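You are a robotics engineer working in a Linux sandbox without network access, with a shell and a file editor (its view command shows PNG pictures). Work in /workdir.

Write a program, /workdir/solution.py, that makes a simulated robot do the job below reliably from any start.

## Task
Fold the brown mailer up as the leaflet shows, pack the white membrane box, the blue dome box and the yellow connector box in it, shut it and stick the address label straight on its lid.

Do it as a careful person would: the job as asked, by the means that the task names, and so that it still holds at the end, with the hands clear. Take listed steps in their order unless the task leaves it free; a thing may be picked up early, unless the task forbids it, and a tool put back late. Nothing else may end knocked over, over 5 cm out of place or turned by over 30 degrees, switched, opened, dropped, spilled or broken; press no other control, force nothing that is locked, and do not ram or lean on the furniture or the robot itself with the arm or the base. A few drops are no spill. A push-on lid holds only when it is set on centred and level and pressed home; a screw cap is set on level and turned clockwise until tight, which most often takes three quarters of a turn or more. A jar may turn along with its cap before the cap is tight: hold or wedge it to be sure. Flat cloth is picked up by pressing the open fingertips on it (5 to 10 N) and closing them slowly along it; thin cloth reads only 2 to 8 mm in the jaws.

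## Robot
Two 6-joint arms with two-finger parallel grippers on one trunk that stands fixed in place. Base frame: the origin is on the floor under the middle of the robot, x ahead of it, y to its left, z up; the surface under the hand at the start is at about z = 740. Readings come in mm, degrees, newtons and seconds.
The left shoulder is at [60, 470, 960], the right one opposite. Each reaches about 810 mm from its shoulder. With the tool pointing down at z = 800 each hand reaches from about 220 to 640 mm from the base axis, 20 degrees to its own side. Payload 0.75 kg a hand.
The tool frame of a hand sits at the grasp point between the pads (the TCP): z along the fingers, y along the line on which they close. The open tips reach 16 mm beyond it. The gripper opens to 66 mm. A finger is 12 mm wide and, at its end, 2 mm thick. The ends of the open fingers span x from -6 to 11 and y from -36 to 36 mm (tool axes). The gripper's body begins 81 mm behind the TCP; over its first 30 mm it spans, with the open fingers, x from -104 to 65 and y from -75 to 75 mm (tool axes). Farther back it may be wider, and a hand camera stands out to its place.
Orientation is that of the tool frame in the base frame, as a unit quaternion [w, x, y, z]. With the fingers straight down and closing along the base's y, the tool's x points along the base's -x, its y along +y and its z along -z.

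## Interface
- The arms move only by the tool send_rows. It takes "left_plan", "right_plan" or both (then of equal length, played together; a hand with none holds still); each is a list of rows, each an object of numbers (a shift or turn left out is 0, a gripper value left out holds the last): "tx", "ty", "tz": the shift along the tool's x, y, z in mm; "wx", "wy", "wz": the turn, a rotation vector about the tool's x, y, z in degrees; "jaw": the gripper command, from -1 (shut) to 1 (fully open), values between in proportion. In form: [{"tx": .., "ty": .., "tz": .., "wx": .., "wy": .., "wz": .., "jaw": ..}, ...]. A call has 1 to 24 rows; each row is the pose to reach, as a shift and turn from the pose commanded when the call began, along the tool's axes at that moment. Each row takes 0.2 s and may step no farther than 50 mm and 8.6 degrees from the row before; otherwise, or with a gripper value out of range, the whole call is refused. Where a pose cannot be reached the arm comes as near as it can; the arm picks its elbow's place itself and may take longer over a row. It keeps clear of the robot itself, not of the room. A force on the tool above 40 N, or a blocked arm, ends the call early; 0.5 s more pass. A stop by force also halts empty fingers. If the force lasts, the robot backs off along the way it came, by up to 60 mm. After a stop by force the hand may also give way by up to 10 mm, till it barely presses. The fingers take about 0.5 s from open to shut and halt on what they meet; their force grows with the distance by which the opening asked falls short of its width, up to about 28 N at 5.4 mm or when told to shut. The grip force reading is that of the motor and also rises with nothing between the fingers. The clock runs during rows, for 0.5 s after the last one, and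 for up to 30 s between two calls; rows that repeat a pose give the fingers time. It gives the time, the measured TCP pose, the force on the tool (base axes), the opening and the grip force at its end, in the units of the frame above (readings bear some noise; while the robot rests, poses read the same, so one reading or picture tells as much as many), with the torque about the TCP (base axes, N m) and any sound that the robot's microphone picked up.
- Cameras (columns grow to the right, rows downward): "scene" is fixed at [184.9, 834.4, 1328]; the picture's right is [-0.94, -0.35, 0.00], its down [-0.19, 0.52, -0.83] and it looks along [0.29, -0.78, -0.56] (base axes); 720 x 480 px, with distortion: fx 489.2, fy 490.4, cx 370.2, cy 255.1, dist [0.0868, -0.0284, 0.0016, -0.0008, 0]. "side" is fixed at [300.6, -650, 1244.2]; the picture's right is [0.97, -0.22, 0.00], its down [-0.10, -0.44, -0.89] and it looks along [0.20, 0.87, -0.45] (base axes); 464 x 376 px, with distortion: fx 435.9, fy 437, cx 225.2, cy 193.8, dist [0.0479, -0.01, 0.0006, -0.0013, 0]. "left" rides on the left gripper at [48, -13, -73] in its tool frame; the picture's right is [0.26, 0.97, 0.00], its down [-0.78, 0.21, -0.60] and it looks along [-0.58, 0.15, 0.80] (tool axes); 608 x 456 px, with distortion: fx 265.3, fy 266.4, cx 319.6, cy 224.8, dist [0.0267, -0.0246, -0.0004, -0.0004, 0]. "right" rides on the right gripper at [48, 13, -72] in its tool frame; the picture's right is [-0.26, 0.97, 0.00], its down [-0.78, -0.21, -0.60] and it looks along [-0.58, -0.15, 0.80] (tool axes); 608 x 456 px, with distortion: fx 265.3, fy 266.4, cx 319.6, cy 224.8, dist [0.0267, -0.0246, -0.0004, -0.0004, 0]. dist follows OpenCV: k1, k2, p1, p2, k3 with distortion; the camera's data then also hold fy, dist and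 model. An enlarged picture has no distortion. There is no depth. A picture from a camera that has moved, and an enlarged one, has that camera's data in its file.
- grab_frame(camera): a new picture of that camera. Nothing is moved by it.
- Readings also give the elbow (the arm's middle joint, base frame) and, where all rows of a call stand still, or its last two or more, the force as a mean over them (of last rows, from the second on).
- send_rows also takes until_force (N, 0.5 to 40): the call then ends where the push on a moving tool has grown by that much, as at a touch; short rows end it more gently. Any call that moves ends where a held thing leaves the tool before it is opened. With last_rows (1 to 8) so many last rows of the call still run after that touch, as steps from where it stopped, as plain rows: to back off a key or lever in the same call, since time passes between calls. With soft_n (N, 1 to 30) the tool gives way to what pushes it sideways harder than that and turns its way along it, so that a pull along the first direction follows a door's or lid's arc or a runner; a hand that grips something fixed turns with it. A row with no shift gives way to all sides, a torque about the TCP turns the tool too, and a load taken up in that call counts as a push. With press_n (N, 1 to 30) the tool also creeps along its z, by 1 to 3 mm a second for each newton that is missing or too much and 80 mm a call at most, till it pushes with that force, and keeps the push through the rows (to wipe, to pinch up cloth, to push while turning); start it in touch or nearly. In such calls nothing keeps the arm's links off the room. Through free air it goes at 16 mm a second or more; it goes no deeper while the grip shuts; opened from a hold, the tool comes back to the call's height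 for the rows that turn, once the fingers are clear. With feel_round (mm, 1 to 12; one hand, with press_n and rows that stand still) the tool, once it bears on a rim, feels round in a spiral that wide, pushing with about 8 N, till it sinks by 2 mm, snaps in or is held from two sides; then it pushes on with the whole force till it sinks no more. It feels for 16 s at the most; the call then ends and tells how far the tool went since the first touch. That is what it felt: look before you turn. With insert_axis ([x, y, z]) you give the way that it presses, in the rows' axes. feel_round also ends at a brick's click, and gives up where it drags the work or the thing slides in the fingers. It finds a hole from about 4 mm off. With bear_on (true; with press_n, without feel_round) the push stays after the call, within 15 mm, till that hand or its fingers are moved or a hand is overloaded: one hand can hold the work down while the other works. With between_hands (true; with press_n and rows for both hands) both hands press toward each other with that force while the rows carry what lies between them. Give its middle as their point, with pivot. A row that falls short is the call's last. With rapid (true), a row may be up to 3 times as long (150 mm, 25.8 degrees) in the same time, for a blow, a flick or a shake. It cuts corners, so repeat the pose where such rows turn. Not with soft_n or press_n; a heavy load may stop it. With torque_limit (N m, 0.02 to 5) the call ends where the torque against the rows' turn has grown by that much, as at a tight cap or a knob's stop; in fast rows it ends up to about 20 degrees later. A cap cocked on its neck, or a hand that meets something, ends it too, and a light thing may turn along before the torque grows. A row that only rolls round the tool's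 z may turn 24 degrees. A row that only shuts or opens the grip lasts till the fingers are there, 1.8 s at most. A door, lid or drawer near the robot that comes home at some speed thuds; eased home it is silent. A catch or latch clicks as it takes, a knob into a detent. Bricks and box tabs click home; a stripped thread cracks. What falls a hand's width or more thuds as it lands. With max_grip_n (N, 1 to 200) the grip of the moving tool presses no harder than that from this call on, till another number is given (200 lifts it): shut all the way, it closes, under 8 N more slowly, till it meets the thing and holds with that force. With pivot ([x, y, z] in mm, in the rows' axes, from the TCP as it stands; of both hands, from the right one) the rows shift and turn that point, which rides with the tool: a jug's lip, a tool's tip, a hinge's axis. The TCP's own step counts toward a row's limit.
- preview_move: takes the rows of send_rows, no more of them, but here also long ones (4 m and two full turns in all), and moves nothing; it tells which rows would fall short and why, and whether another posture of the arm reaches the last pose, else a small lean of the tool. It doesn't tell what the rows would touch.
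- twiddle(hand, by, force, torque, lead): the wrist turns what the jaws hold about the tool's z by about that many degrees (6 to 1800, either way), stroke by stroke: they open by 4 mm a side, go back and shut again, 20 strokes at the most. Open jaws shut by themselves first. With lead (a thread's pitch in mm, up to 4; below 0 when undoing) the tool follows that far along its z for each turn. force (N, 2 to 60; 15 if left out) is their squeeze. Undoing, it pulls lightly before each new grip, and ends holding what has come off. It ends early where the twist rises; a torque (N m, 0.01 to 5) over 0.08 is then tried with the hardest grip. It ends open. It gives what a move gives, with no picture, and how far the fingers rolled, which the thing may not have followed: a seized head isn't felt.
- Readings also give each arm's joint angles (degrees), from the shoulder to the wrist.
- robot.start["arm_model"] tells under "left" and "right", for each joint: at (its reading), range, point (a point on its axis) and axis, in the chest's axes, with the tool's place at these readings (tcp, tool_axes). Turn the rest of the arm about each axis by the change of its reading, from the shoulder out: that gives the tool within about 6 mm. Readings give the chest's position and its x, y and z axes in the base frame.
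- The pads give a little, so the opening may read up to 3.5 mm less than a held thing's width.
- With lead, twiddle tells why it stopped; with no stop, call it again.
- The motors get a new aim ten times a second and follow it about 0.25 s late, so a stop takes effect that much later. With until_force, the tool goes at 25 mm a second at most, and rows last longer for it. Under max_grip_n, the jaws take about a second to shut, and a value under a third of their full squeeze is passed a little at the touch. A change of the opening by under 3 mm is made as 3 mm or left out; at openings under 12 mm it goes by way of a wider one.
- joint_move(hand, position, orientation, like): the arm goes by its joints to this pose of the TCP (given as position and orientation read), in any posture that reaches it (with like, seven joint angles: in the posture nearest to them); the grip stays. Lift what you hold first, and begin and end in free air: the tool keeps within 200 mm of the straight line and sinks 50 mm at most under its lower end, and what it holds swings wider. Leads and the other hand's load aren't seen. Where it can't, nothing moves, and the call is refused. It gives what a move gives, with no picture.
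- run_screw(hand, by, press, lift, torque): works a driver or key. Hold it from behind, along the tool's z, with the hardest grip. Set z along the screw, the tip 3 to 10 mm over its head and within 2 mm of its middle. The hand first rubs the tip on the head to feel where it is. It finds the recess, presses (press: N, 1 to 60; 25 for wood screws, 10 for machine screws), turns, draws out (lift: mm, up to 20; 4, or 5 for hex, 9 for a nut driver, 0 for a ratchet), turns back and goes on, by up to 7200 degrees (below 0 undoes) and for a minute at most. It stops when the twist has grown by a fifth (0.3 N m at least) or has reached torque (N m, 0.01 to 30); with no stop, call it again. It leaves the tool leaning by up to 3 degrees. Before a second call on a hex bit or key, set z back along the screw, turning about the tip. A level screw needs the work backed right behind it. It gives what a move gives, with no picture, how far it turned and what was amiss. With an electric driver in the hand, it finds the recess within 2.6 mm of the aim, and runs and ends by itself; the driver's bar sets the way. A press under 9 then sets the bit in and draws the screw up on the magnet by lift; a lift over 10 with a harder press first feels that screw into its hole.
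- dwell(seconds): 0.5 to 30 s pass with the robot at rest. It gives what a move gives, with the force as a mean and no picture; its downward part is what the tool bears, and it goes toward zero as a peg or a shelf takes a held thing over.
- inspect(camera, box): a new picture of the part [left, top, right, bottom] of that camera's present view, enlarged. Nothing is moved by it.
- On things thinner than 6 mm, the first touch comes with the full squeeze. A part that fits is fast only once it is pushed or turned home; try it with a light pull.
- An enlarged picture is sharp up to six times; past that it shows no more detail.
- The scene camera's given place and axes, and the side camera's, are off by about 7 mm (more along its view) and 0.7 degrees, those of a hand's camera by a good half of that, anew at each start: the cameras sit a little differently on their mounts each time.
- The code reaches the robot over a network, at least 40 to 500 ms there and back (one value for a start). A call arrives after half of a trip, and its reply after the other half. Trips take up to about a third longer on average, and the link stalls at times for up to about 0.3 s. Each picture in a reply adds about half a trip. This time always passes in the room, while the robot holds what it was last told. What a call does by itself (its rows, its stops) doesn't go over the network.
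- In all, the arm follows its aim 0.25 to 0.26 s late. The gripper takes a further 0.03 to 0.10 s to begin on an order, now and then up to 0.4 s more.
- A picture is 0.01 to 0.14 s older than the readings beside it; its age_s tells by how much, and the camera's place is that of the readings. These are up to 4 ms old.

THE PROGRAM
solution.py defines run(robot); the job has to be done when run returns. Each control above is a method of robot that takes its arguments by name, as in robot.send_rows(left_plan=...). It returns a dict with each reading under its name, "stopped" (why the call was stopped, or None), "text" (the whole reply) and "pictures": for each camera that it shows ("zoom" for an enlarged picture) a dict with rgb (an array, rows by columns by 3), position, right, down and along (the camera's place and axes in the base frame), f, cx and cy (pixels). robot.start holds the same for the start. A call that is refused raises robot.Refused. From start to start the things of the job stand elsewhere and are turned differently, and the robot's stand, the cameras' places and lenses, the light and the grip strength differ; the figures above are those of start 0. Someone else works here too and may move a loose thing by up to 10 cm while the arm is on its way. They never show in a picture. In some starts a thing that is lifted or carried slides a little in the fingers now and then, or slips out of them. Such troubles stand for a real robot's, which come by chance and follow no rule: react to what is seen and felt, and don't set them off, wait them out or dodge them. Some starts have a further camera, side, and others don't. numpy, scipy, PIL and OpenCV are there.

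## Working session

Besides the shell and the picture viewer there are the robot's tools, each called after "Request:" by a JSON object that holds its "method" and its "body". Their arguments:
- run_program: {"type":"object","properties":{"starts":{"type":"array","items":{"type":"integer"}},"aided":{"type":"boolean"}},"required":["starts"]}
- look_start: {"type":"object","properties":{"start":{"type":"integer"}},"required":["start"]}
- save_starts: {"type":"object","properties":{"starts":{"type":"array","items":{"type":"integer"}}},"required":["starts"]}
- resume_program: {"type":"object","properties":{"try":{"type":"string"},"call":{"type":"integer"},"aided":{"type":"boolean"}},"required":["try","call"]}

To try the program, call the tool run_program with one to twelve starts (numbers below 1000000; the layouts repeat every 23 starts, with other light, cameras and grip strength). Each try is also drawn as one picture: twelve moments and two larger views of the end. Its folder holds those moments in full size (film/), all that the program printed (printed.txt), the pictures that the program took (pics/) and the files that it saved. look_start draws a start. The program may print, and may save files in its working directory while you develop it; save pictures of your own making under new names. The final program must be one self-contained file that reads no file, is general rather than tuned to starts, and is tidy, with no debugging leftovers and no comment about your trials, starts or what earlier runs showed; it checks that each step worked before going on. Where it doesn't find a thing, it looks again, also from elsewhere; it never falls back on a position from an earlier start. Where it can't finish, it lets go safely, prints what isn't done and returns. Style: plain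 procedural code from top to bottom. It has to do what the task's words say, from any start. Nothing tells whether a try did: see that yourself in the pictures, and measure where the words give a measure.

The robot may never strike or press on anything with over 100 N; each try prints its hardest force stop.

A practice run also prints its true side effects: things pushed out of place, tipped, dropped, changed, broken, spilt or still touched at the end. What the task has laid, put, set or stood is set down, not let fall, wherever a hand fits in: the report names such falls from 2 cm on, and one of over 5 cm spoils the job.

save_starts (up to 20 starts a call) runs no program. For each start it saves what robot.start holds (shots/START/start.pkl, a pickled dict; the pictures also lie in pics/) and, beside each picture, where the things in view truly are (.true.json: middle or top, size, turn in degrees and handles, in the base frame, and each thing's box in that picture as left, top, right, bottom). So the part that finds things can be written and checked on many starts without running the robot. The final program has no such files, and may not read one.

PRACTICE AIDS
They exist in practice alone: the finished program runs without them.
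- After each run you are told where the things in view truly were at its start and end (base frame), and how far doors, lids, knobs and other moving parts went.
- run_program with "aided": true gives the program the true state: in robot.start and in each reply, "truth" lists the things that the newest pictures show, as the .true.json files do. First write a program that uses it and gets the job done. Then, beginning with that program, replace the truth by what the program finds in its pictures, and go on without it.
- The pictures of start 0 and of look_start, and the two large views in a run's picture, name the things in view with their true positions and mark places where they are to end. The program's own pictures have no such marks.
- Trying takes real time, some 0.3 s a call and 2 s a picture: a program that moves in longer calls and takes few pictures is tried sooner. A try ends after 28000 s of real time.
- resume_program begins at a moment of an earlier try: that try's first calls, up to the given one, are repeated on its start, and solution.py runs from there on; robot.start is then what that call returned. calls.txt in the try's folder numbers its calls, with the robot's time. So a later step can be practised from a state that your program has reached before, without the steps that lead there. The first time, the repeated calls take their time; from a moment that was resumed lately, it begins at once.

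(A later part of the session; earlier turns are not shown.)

```bash
cd /workdir; ls; cat solution.py; wc -l src/*.py main.py
```

```text
__pycache__
dev
main.py
pics
runs
shots
solution.py
src
start0
tmp
import sys
sys.path.insert(0,'/workdir/dev')
from harness import *
class Done(Exception): pass
def trial():
    edge=EDGES['front']
    def hand(height, tilt, width, slip=0): return astride(edge, 13 + slip, height, tilt, width)
    width = min(opening(LEFT) + 4, 66)
    _step(LEFT, [hand(5, 38, width, 4), hand(5, 32, width, 4)], jaw=width, push=-5*Z)
    move(LEFT, hand(3.5, -3, 66, 4), jaw=66, turn=30)
    _step(LEFT, [hand(z, -3, 66, 4) for z in (6,12)], push=SLACK)
    move(LEFT, hand(70, 0, 66, 8))
_step=main.step
def step_(*a,**k):
    if H['n']==181 and not H.get('in'):
        H['in']=1; trial(); raise Done
    _step(*a,**k)
main.step=step_
def run(robot):
    H['limit']=0
    again(robot,'104_start4',181)
   292 src/1_arm.py
   446 src/2_sight.py
   923 src/3_job.py
  1666 main.py
  3327 total
```

```bash
cd /workdir; cat dev/harness.py; cat dev/make.sh; cat dev/s.sh; cat dev/o.sh; cat dev/ed.py
```

```text
"development wrapper round main.py: logs against the truth, keeps views and states"
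import sys,pickle,copy,traceback,time,os
sys.path[:0]=['/workdir','/workdir/dev']
import main
from main import *
np.set_printoptions(suppress=True,precision=1,linewidth=220,floatmode='fixed')
cv2.setNumThreads(1)
H=dict(n=0,truth={},seen={},level=1,t=0)
def log(*a): print(*a,file=H.get('out'),flush=True)
def f0(v,f='%.0f'): return ','.join(f%x for x in v)
def snapshot(): return copy.deepcopy({k:(v if k!='reply' else {a:b for a,b in v.items() if a!='pictures'}) for k,v in S.items() if k not in('robot','views')})
def where():
    skip=('play','step','move','swing','run','snap','<listcomp>','<lambda>','wait','<module>')
    return '>'.join(f'{f.name}:{f.lineno}' for f in [f for f in traceback.extract_stack() if f.filename.endswith('main.py') and f.name not in skip][-2:])
NAMES={'brown mailer':MAILER,'white membrane box':WHITE,'blue dome box':BLUE,'yellow connector box':YELLOW,'address label':LABEL}
def panel(n):
    n=n[len('brown mailer '):]
    for a,b in (('wall top','top'),(' wall',''),('lid wing','wing'),(' flap','')): n=n.replace(a,b)
    return n
def digest(truth):
    D={'angles':{}}
    for t in truth or []:
        if t['name'] in NAMES: D[NAMES[t['name']]]=(*t['centre'],t['yaw'],t['tilt'])
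        elif t['name'].startswith('brown mailer') and 'now' in t: D['angles'][panel(t['name'])]=t['now']
    return D
def short(n): return ''.join(w[0] for w in n.split()) if ' ' in n else n
class Proxy:
    def __init__(s,robot): s.robot=robot; s.start=robot.start; s.Refused=robot.Refused
    def __getattr__(s,name):
        def call(**k):
            if name=='preview_move':
                r=s.robot.preview_move(**k); H['n']+=1; log('#%d preview'%H['n'],r['text'][:200].replace('\n',' ')); return r
            r=getattr(s.robot,name)(**k); H['n']+=1; H['t']=r.get('t',H['t']); D=digest(r.get('truth')); H['truth']=D
            pickle.dump((H['n'],{a:b for a,b in r.items() if a not in('pictures','text','arm_model')}),H['replies']); H['replies'].flush()
            if name in('grab_frame','inspect'):
                shot={a:b for a,b in list(r['pictures'].values())[0].items() if a!='rgb'}
                pickle.dump(dict(n=H['n'],hand=k['camera'],shot=shot,reply={a:b for a,b in r.items() if a!='pictures'},S=snapshot(),truth=D,where=where()),H['views']); H['views'].flush()
                cv2.imwrite('v%03d.png'%H['n'],np.uint8(list(r['pictures'].values())[0]['rgb'])[:,:,::-1],[cv2.IMWRITE_PNG_COMPRESSION,1])
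                return r
            extra=[re.sub(r'stopped: stopped in row (\d+) .(.).*?: the (held|force)(.*? at \d+ N)?.*',lambda m:'STOP %s%s %s%s'%(m[2],m[1],m[3],(m[4] or '')[-5:]),f'{a}: {str(v)[:100]}') for a,v in r.items() if not a.startswith(('stopped in','left_','right_','chest','left joints','right joints','stops so')) and a not in('t','text','pictures','truth','arm_model') and v]
            new={a:v for a,v in D['angles'].items() if abs(v-H['seen'].get(a,0))>1.5}; H['seen'].update(new)
            hs=[h for h in HANDS if h+'_plan' in k or k.get('hand')==h]; I=inv(S.get(MAILER,np.eye(4))); o=[]
            for h in hs:
                T=forward(h,np.delete(r[h+'_joint angles'],2)+S['offset'][h]); F=r[h+'_contact_force']
                o.append(f"{h[0]}{f0((I@T)[:3,3])} e{f0((I@T-I@S['goal'][h])[:3,3])} w{r[h+'_gripper_width']:.0f}/{r[h+'_grip_force']:.0f}"+(' F'+f0(F) if norm(F)>7 else ''))
            m=D.get(MAILER); ms=f0(m) if m and m!=H.get('m') else ''; H['m']=m or H.get('m')
            print('#%d %.0f'%(H['n'],H['t']),where(),*o,ms,*sorted('%s=%.0f'%(short(a),v) for a,v in new.items()),*extra,file=H['full'],flush=True)
            if extra: print('#%d'%H['n'],where().split('>')[-1],*extra,file=H['out'].f[0],flush=True)
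            return r
        return call
class Both:
    def __init__(s,*f): s.f=f
    def write(s,x): [f.write(x) for f in s.f]
    def flush(s): [f.flush() for f in s.f]
def errors(name,T):
    t=H['truth'].get(name)
    if not t: return '?'
    T=inv(S.get('bias',np.eye(4)))@T
    return f0([*(T[:2,3]-t[:2]),wrap(heading(T[:,0])-t[3],360 if name==MAILER else 180)],'%.1f')
def go(robot,first=0,last=None,resume=None,then=None,state=None):
    H['full']=open('full.txt','w'); H['out']=Both(open('out.txt','w'),H['full']); H['views']=open('views.pkl','wb'); keep=open('states.pkl','wb'); H['replies']=open('replies.pkl','wb')
    begin(Proxy(robot))
    if resume:
        import glob; A=[]
        for d in glob.glob(f'/workdir/runs/{resume}_*'): A+=load(d+'/states.pkl')
        a=min(A,key=lambda a:abs(a['t']-robot.start['t'])); S.update(a['S']); H['n']=a['n']; S['reply']=robot.start
        first=[s[0] for s in main.STEPS].index(a['next']); log('resumed',a['next'],a['t'],robot.start['t'])
    if state: S.update(state['S']); H['n']=state['n']; first=[s[0] for s in main.STEPS].index(state['next'])
    try:
        for i,(what,do,*args) in list(enumerate(main.STEPS))[first:]:
            pickle.dump(dict(t=H['t'] or robot.start['t'],n=H['n'],next=what,S=snapshot()),keep); keep.flush()
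            log('==',what,'#%d %.0fs cpu %.0f'%(H['n'],H['t'],time.process_time()))
            if what==last: break
            if carry_out(do,args): log('GAVE UP'); break
        else: main.stand_clear()
        if then: then()
    except Exception as e:
        log('FAIL',repr(e)[:300],*[f'{f.name}:{f.lineno}' for f in traceback.extract_tb(e.__traceback__) if f.filename.endswith(('main.py','harness.py','solution.py'))][1:])
    pickle.dump(dict(t=H['t'],n=H['n'],next=None,S=snapshot()),open('end.pkl','wb'))
    log('end #%d %.0fs cpu %.0f'%(H['n'],H['t'],time.process_time()))
def load(fn):
    f=open(fn,'rb'); A=[]
    while f.peek(1): A.append(pickle.load(f))
    return A
class Replay:
    def __init__(s,d,rec): s.d,s.rec=d,rec
    def grab_frame(s,camera):
        return {**s.rec['reply'],'pictures':{camera:{**s.rec['shot'],'rgb':cv2.imread('%s/v%03d.png'%(s.d,s.rec['n']))[:,:,::-1]}}}
def view_of(d,rec,**over):
    S.clear(); S.update(copy.deepcopy(rec['S'])); S.update(over); S['robot']=Replay(d,rec); H['truth']=rec['truth']; return snap(rec['hand'])
def paint(view,pairs=()):
    im=np.clip(np.exp(view['log'])-10,0,255)[:,:,::-1].astype(np.uint8).copy(); im[view['hidden']>0,0]=np.minimum(im[view['hidden']>0,0].astype(int)+70,255)
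    for v in pairs:
        for e in v[2]: cv2.circle(im,tuple(np.int32(e*16).tolist()),20,(0,0,255),-1,cv2.LINE_AA,4)
    return im
def wire(im,view,name,T,angles={},colour=(0,255,0)):
    m=SHAPES[name]
    for n,F in frames(angles,name).items():
        P=apply(inv(eye(view))@T@F,[(x,y,m['thickness']) for x,y in m['panels'][n][3]])
        if P[:,2].min()>10: cv2.polylines(im,[np.int32(pixels(view,P)*16)],True,colour,1,cv2.LINE_AA,4)
    return im
def sheet(ims,cols=3,w=456,fn='/workdir/tmp/a.png'):
    ims=[cv2.resize(i,(w,w*i.shape[0]//i.shape[1]),interpolation=cv2.INTER_AREA) for i in ims]; ims+=[ims[0]*0]*(-len(ims)%cols)
    cv2.imwrite(fn,np.vstack([np.hstack(ims[i:i+cols]) for i in range(0,len(ims),cols)]))
_track,_fit,_locate,_snap,_search=main.track,main.fit,main.locate,main.snap,main.search
def fit_(*a,**k):
    f=_fit(*a,**k); H.setdefault('fits',[]).append(f); return f
def snap_(h):
    v=_snap(h); v['truth']=H['truth']; v['n']=H['n']; return v
def search_(*a,**k):
    r=_search(*a,**k); H['score']=r[1]; return r
def t_count():
    S['nb']=S.get('nb',0)+1; return True
def merged(views):
    D={}; A={}
    for v in views: D.update(v['truth']); A.update(v['truth'].get('angles',{}))
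    H['truth']={**D,'angles':A}; return H['truth']
def track_(views,guesses,*a,**k):
    H['fits']=[]; D=merged(views); before=errors(MAILER,S[MAILER]); ok=_track(views,guesses,*a,**k); f=next((f for f in H['fits'] if f['angles'] is S['angles']),H['fits'][-1])
    if ok and MAILER in D and 'prise' in where() and t_count(): t=D[MAILER]; S['bias']=mix(S.get('bias',np.eye(4)),S[MAILER]@inv(flat(t[0],t[1],t[3])),1/S['nb'])
    A=D['angles']; off={n:S['angles'].get(n,0)-v for n,v in A.items()}; names={n for g in guesses for n in g}
    log('#%d'%H['n'],where().split('>')[0],'LOOK' if ok else 'LOST','%.2f/%d'%(f['share'],f['hits']),'was',before,'is',errors(MAILER,S[MAILER]),
        *['%s=%s%s'%(short(n),'%.0f'%A[n] if n in A else '~%.0f'%S['angles'][n],'%+.0f'%off[n] if n in off else '') for n in sorted(names|{n for n in off if abs(off[n])>4})])
    if H.get('cheat') and MAILER in D:
        t=D[MAILER]; T=S.get('bias',np.eye(4))@flat(t[0],t[1],t[3])
        if span(T,S[MAILER],*((5,2.5) if 'bias' in S else (14,5)))>1: S[MAILER]=T; log('   CHEAT pose')
        S['angles'].update({n:A[n] for n in off if abs(off[n])>10}); return True
    return ok
def locate_(name,views,*a,**k):
    H['fits']=[]; merged(views); ok=_locate(name,views,*a,**k); f=H['fits'][-1]
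    log('#%d'%H['n'],where().split('>')[-1],name,'ok' if ok else 'LOST','%.2f %.2f/%d'%(H['score'],f['share'],f['hits']),f0([*f['pose'][:2,3],heading(f['pose'][:,0])]),errors(name,f['pose'])); return ok
main.track,main.fit,main.locate,main.snap,main.search=track_,fit_,locate_,snap_,search_; snap=snap_
_clear=main.stand_clear
def clear_():
    e=sys.exc_info()[1]
    if e: log('#%d TROUBLE'%H['n'],str(e)[:70],*[f'{f.name}:{f.lineno}' for f in traceback.extract_tb(e.__traceback__) if f.name not in('play','step','move','swing','carry_out')])
    if H['t']>H.get('limit',1e9): raise RuntimeError('time limit')
    _clear()
main.stand_clear=clear_

class Rerun:
    "answers from the record of an earlier try up to call `until`, then hands over to the robot"
    def __init__(s,robot,d,until):
        s.robot,s.d,s.until=robot,'/workdir/runs/'+d,until; s.start=robot.start; s.Refused=robot.Refused
        s.V={r['n']:r for r in load(s.d+'/views.pkl')}; s.R=dict(load(s.d+'/replies.pkl')) if os.path.exists(s.d+'/replies.pkl') else {}
    def __getattr__(s,name):
        def call(**k):
            n=H['n']+1
            if n>s.until: return getattr(s.robot,name)(**k)
            if name=='grab_frame': return {**s.R.get(n,{}),**Replay(s.d,s.V[n]).grab_frame(**k)}
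            if n==s.until: return s.start
            return {'text':'',**(s.R.get(n) or s.V[min(m for m in s.V if m>n)]['reply'])}
        return call
def again(robot,d,until,last=None,then=None):
    a=[a for a in load(f'/workdir/runs/{d}/states.pkl') if a['n']<=until][-1]
    go(Rerun(robot,d,until),last=last,then=then,state=a)
cd /workdir; python3 - <<'P'
import glob
open('main.py','w').write('\n\n\n'.join(open(f).read().strip('\n') for f in sorted(glob.glob('src/[0-9]*.py')))+'\n')
P
# summary of the last (or given) run: troubles, lost looks, last step
cd /workdir; n=${1:-$(ls runs | tail -1 | cut -d_ -f1)}; for d in runs/${n}_*; do echo "## ${d#runs/} $(grep '^==' $d/out.txt | tail -1 | cut -c4-) / $(tail -1 $d/out.txt)"; grep -E "TROUBLE|LOST|FAIL|GAVE" $d/out.txt | cut -c1-150 | head -${2:-7}; done
# tail of out.txt of the last run's tries: o.sh [lines] [grep -v pattern]
cd /workdir; n=$(ls runs | tail -1 | cut -d_ -f1); for d in runs/${n}_*; do echo "## $d"; grep -Ev "${2:-take_stock.* ok |approach.* ok |park.* ok |draw.*LOOK}" $d/out.txt | cut -c1-170 | tail -${1:-40}; done
"tiny editor for src/*.py:  from ed import *; rep(a,b); done()"
import glob,os
F={f:open(f).read() for f in sorted(glob.glob('/workdir/src/[0-9]*.py'))}
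def rep(a,b):
    n=sum(s.count(a) for s in F.values()); assert n==1,(n,a)
    for f in F: F[f]=F[f].replace(a,b)
def fun(name,text):
    "replace a whole top-level function"
    import re
    for f,s in F.items():
        m=re.search(r'^def %s\(.*?(?=\n\n\n|\Z)'%name,s,re.S|re.M)
        if m: F[f]=s[:m.start()]+text.strip('\n')+s[m.end():] if text else s[:m.start()]+s[m.end():].lstrip('\n'); return
    raise KeyError(name)
def done():
    for f,s in F.items(): open(f,'w').write(s)
    os.system('bash /workdir/dev/make.sh')
```

```bash
cd /workdir; cat src/1_arm.py
```

```text
"""Fold the brown mailer, pack the three boxes in it, shut it and stick the label on.

Lengths are in mm, angles in degrees and forces in N. A pose is a 4 x 4 matrix; a hand's
pose is that of the point between its finger ends. The mailer's frame lies under the
middle of its base, with x to the right and y toward the lid.
"""
import itertools
import re
from contextlib import suppress

import cv2
import numpy as np
from scipy.spatial.transform import Rotation

LEFT, RIGHT = HANDS = ('left', 'right')
OTHER = {LEFT: RIGHT, RIGHT: LEFT}
SIDE = {LEFT: -1, RIGHT: 1}
TABLE = 740
S = {}  # all that is known of the robot and the things


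class Trouble(Exception):
    """A step did not work."""


# ---------------------------------------------------------------- geometry

inv, norm = np.linalg.inv, np.linalg.norm


def cos(a):
    return np.cos(np.radians(a))


def sin(a):
    return np.sin(np.radians(a))


def wrap(a, period=360):
    return (a + period / 2) % period - period / 2


def unit(v):
    return np.asarray(v, float) / norm(v)


def heading(v):
    return np.degrees(np.arctan2(v[1], v[0]))


def toward(a):
    return np.array([cos(a), sin(a), 0])


def rot(x=0, y=0, z=0):
    """The rotation with this rotation vector."""
    return cv2.Rodrigues(np.radians([float(x), y, z]))[0]


def turn_of(R):
    return Rotation.from_matrix(R[:3, :3]).as_rotvec(degrees=True)


def pose(p=(0, 0, 0), R=np.eye(3)):
    T = np.eye(4)
    T[:3, :3], T[:3, 3] = R, p
    return T


def flat(x, y, yaw, z=TABLE):
    return pose((x, y, z), rot(z=yaw))


def apply(T, p):
    return np.asarray(p, float) @ T[:3, :3].T + T[:3, 3]


def up(T, z):
    return pose((0, 0, z)) @ T


def back(T, d):
    return T @ pose((0, 0, -d))


def mix(A, B, f):
    return pose(A[:3, 3] + f * (B - A)[:3, 3], A[:3, :3] @ rot(*f * turn_of(inv(A) @ B)))


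def tool(h, p, body, jaw, aside=0):
    """A pose with the hand's body and its jaws along these directions, and p so far aside along the jaws.

    All is written for the right hand and is mirrored in x for the left one.
    """
    z = -unit(body)
    y = unit(jaw - z * (z @ jaw))
    T = pose(p - aside * y, np.c_[np.cross(y, z), y, z])
    return T if h == RIGHT else np.diag([-1, 1, 1, 1]) @ T @ np.diag([1, -1, 1, 1])


# ---------------------------------------------------------------- the arms

SHOULDER = {LEFT: np.array([60., 470, 960]), RIGHT: np.array([60., -470, 960])}
UPPER_ARM = np.array([59.55, 0, 300])
CRANK = heading(UPPER_ARM[::-2])
FOREARM, WRIST = 300, 199.8
TIP = pose((4, 0, 16.5))  # from the TCP
FRICTION = np.array([.12, .75, .52, .25, .3, .15])  # by which the joints trail
STIFFNESS = np.array([62, 231, 244, 89, 124, 20])  # N m per radian


def links(h, q):
    """The frames of the upper arm, the forearm and the TCP."""
    s = SIDE[h]
    upper = pose(SHOULDER[h], rot(z=s * q[0]) @ rot(y=q[1]))
    fore = upper @ pose(UPPER_ARM, rot(y=q[2] - 90))
    wrist = fore @ pose((FOREARM, 0, 0), rot(x=s * q[3]) @ rot(y=q[4]) @ rot(x=s * q[5]))
    return upper, fore, wrist @ pose((WRIST, 0, 0), rot(y=90))


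def forward(h, q):
    return links(h, q)[2] @ TIP


def reach(h, T):
    """From the shoulder to the wrist."""
    return apply(T @ inv(TIP), (0, 0, -WRIST)) - SHOULDER[h]


def inverse(h, T, near=np.zeros(6)):
    w, a, b = reach(h, T), norm(UPPER_ARM), FOREARM
    d = min(norm(w), a + b - 1e-6)
    at_shoulder = np.degrees(np.arccos((a * a + d * d - b * b) / (2 * a * d)))
    at_elbow = np.degrees(np.arccos((a * a + b * b - d * d) / (2 * a * b)))
    shoulder = heading((w[2], norm(w[:2]))) - at_shoulder - CRANK
    elbow = 180 - at_elbow + CRANK
    R = (rot(z=heading(w)) @ rot(y=shoulder + elbow - 90)).T @ T[:3, :3] @ rot(y=-90)
    q = np.r_[heading(w), shoulder, elbow, Rotation.from_matrix(R).as_euler('XYX', degrees=True)]
    q[[0, 3, 5]] *= SIDE[h]
    return near + wrap(q - near)


def give(h, q, force):
    """How far the joints yield to a force at the finger ends."""
    p = forward(h, q)[:3, 3]
    levers = np.array([forward(h, q + d)[:3, 3] - p for d in np.eye(6) * .01]) / np.radians(10)
    return np.degrees(levers @ force / STIFFNESS)


def sag(h, q):
    """How far the joints yield to the arm's own weight."""
    upper, fore = sin(q[1] + CRANK), sin(q[1] + q[2])
    return np.r_[0, .75 * upper + .55 * fore, .6 * fore, give(h, q, (0, 0, -3))[3:5], 0]


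def joints(h):
    w, x, y, z = S['reply'][h + '_orientation']
    T = pose(S['reply'][h + '_position'], Rotation.from_quat((x, y, z, w)).as_matrix())
    return inverse(h, T @ TIP, np.delete(S['reply'][h + '_joint angles'], 2))


def opening(h):
    return S['reply'][h + '_gripper_width']


def tip(h):
    """Where the hand truly is."""
    return forward(h, joints(h) + S['offset'][h])


def aim(h, T):
    """The TCP command under which the hand rests at a pose, and its joint angles there."""
    q = inverse(h, T, joints(h)) - S['offset'][h]
    return forward(h, q - sag(h, q)) @ inv(TIP), q


def anchor(h):
    """Command the hand's goal outright, so that its commanded pose is known."""
    C, q = aim(h, S['goal'][h])
    x, y, z, w = Rotation.from_matrix(C[:3, :3]).as_quat().tolist()
    with suppress(S['robot'].Refused):
        S['reply'] = S['robot'].joint_move(hand=h, position=C[:3, 3].tolist(), orientation=[w, x, y, z],
                                           like=np.insert(q, 2, 0).tolist())
        S['command'][h] = C
        S['adrift'].discard(h)


def row(start, end):
    D = inv(start) @ end
    return dict(zip(('tx', 'ty', 'tz', 'wx', 'wy', 'wz'), np.r_[D[:3, 3], turn_of(D)].tolist()))


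def possible(h, goals):
    reply = S['robot'].preview_move(**{h + '_plan': [row(S['command'][h], aim(h, T)[0]) for T in goals]})
    return 'short by' not in reply['text']


def span(A, B, shift, turn):
    return max(norm((B - A)[:3, 3]) / shift, norm(turn_of(inv(A) @ B)) / turn)


def commands(h, path, push, ramp):
    """TCP commands that take the soft arm along the path while its push grows to the given one."""
    before, S['push'][h] = S['push'][h], push
    last, found = joints(h), []
    if norm(before) > 5:
        last = inverse(h, S['goal'][h], last) - S['offset'][h]
    for k, T in enumerate(path, 1):
        q = inverse(h, T, last) - S['offset'][h]
        S['way'][h] = np.clip(S['way'][h] * (norm(push) <= 5) + (q - last) / .12, -1, 1)
        force = before + (push - before) * min(k / ramp, 1)
        found.append(forward(h, q - sag(h, q) + FRICTION * S['way'][h] + give(h, q, force)) @ inv(TIP))
        last = q
    S['goal'][h] = path[-1]
    return found


def send(**arguments):
    """Send rows, and tell why they were not played out, if so."""
    try:
        reply = S['reply'] = S['robot'].send_rows(**arguments)
    except S['robot'].Refused as refusal:
        return str(refusal)
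    return reply['stopped'] or next((key for key in reply if 'out of reach' in key), None)


def play(paths, jaws, pushes, jolts=0, **options):
    """Send each hand along its path, a pose a row; its opening and push go evenly to the given ones."""
    n = max(map(len, paths.values()))
    pushes = {h: np.array(pushes.get(h, S['push'][h]), float) for h in paths}
    total = n + any(norm(push) > 5 for push in pushes.values())
    plans = {h: commands(h, path + path[-1:] * (total - len(path)), pushes[h], n) for h, path in paths.items()}
    widths = {h: np.interp(np.arange(total) + 1, [0, n], [opening(h), jaws[h]]) for h in jaws}
    for first in range(0, total, 24):
        rows, rapid = {}, False
        for h, plan in plans.items():
            start, rows[h + '_plan'] = S['command'][h], []
            for k, C in enumerate(plan[first:first + 24], first):
                jaw = {'jaw': float(np.clip(widths[h][k] / 33 - 1, -1, 1))} if h in jaws else {}
                rows[h + '_plan'].append({**row(start, C), **jaw})
                rapid |= bool(span(S['command'][h], C, 49, 8.5) > 1)
                S['command'][h] = C
        why = send(**rows, **options, rapid=rapid)
        if not why:
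            continue
        for h in HANDS:
            S['command'][h] = forward(h, joints(h) - sag(h, joints(h))) @ inv(TIP)
            S['adrift'].add(h)
        # Card that folds between the jaws reads as a lost hold, and card that slips off them as a blow.
        near = all(norm((S['goal'][h] - tip(h))[:, 3]) < 35 for h in paths)
        jolt = 'force' in why and (near or total > n) and jolts < 2
        if jolt or 'held thing' in why:
            at = re.search(r'row (\d+)', why)
            done = first + (int(at.group(1)) - 1 if at else 23)
            rest = {h: paths[h][done:] or paths[h][-1:] if h in paths else [S['goal'][h]] for h in HANDS}
            return play(rest, jaws, {h: (1 - .15 * jolt) * push for h, push in pushes.items()}, jolts + jolt)
        for h in HANDS:
            S['goal'][h], S['push'][h] = tip(h), np.zeros(3)
        raise Trouble(why)


def line(h, goals, speed=200, turn=60):
    """Poses, one a row, that lead through the goals at the given speeds."""
    goals = [S['goal'][h]] + goals
    times = np.cumsum([0] + [span(A, B, speed, turn) + 1e-6 for A, B in zip(goals, goals[1:])])
    n = int(np.ceil(times[-1] / .2))
    places = np.interp(np.arange(1, n + 1) / n * times[-1], times, np.arange(len(goals))) - 1e-9
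    return [mix(goals[int(a)], goals[int(a) + 1], a % 1) for a in places]


def step(h, path, jaw=None, push=None, grip=None):
    """Play a path with one hand."""
    play({h: path}, {} if jaw is None else {h: jaw}, {} if push is None else {h: push},
         **({'max_grip_n': grip} if grip else {}))


def move(h, *goals, speed=200, turn=60, **how):
    step(h, line(h, list(goals), speed, turn), **how)


def swing(h, T, *then, **how):
    """Go through free air to a pose that may be turned far, the way round that the wrist allows."""
    if h in S['adrift']:
        anchor(h)
    A = S['goal'][h]
    a, b = inverse(h, A, joints(h)), inverse(h, T)
    way = [pose((A + f * (T - A))[:3, 3], forward(h, a + f * (b - a))[:3, :3]) for f in np.arange(1, 13) / 12]
    move(h, *way, *then, speed=250, turn=100, **how)


def wait(seconds):
    S['reply'] = S['robot'].dwell(seconds=seconds)
```

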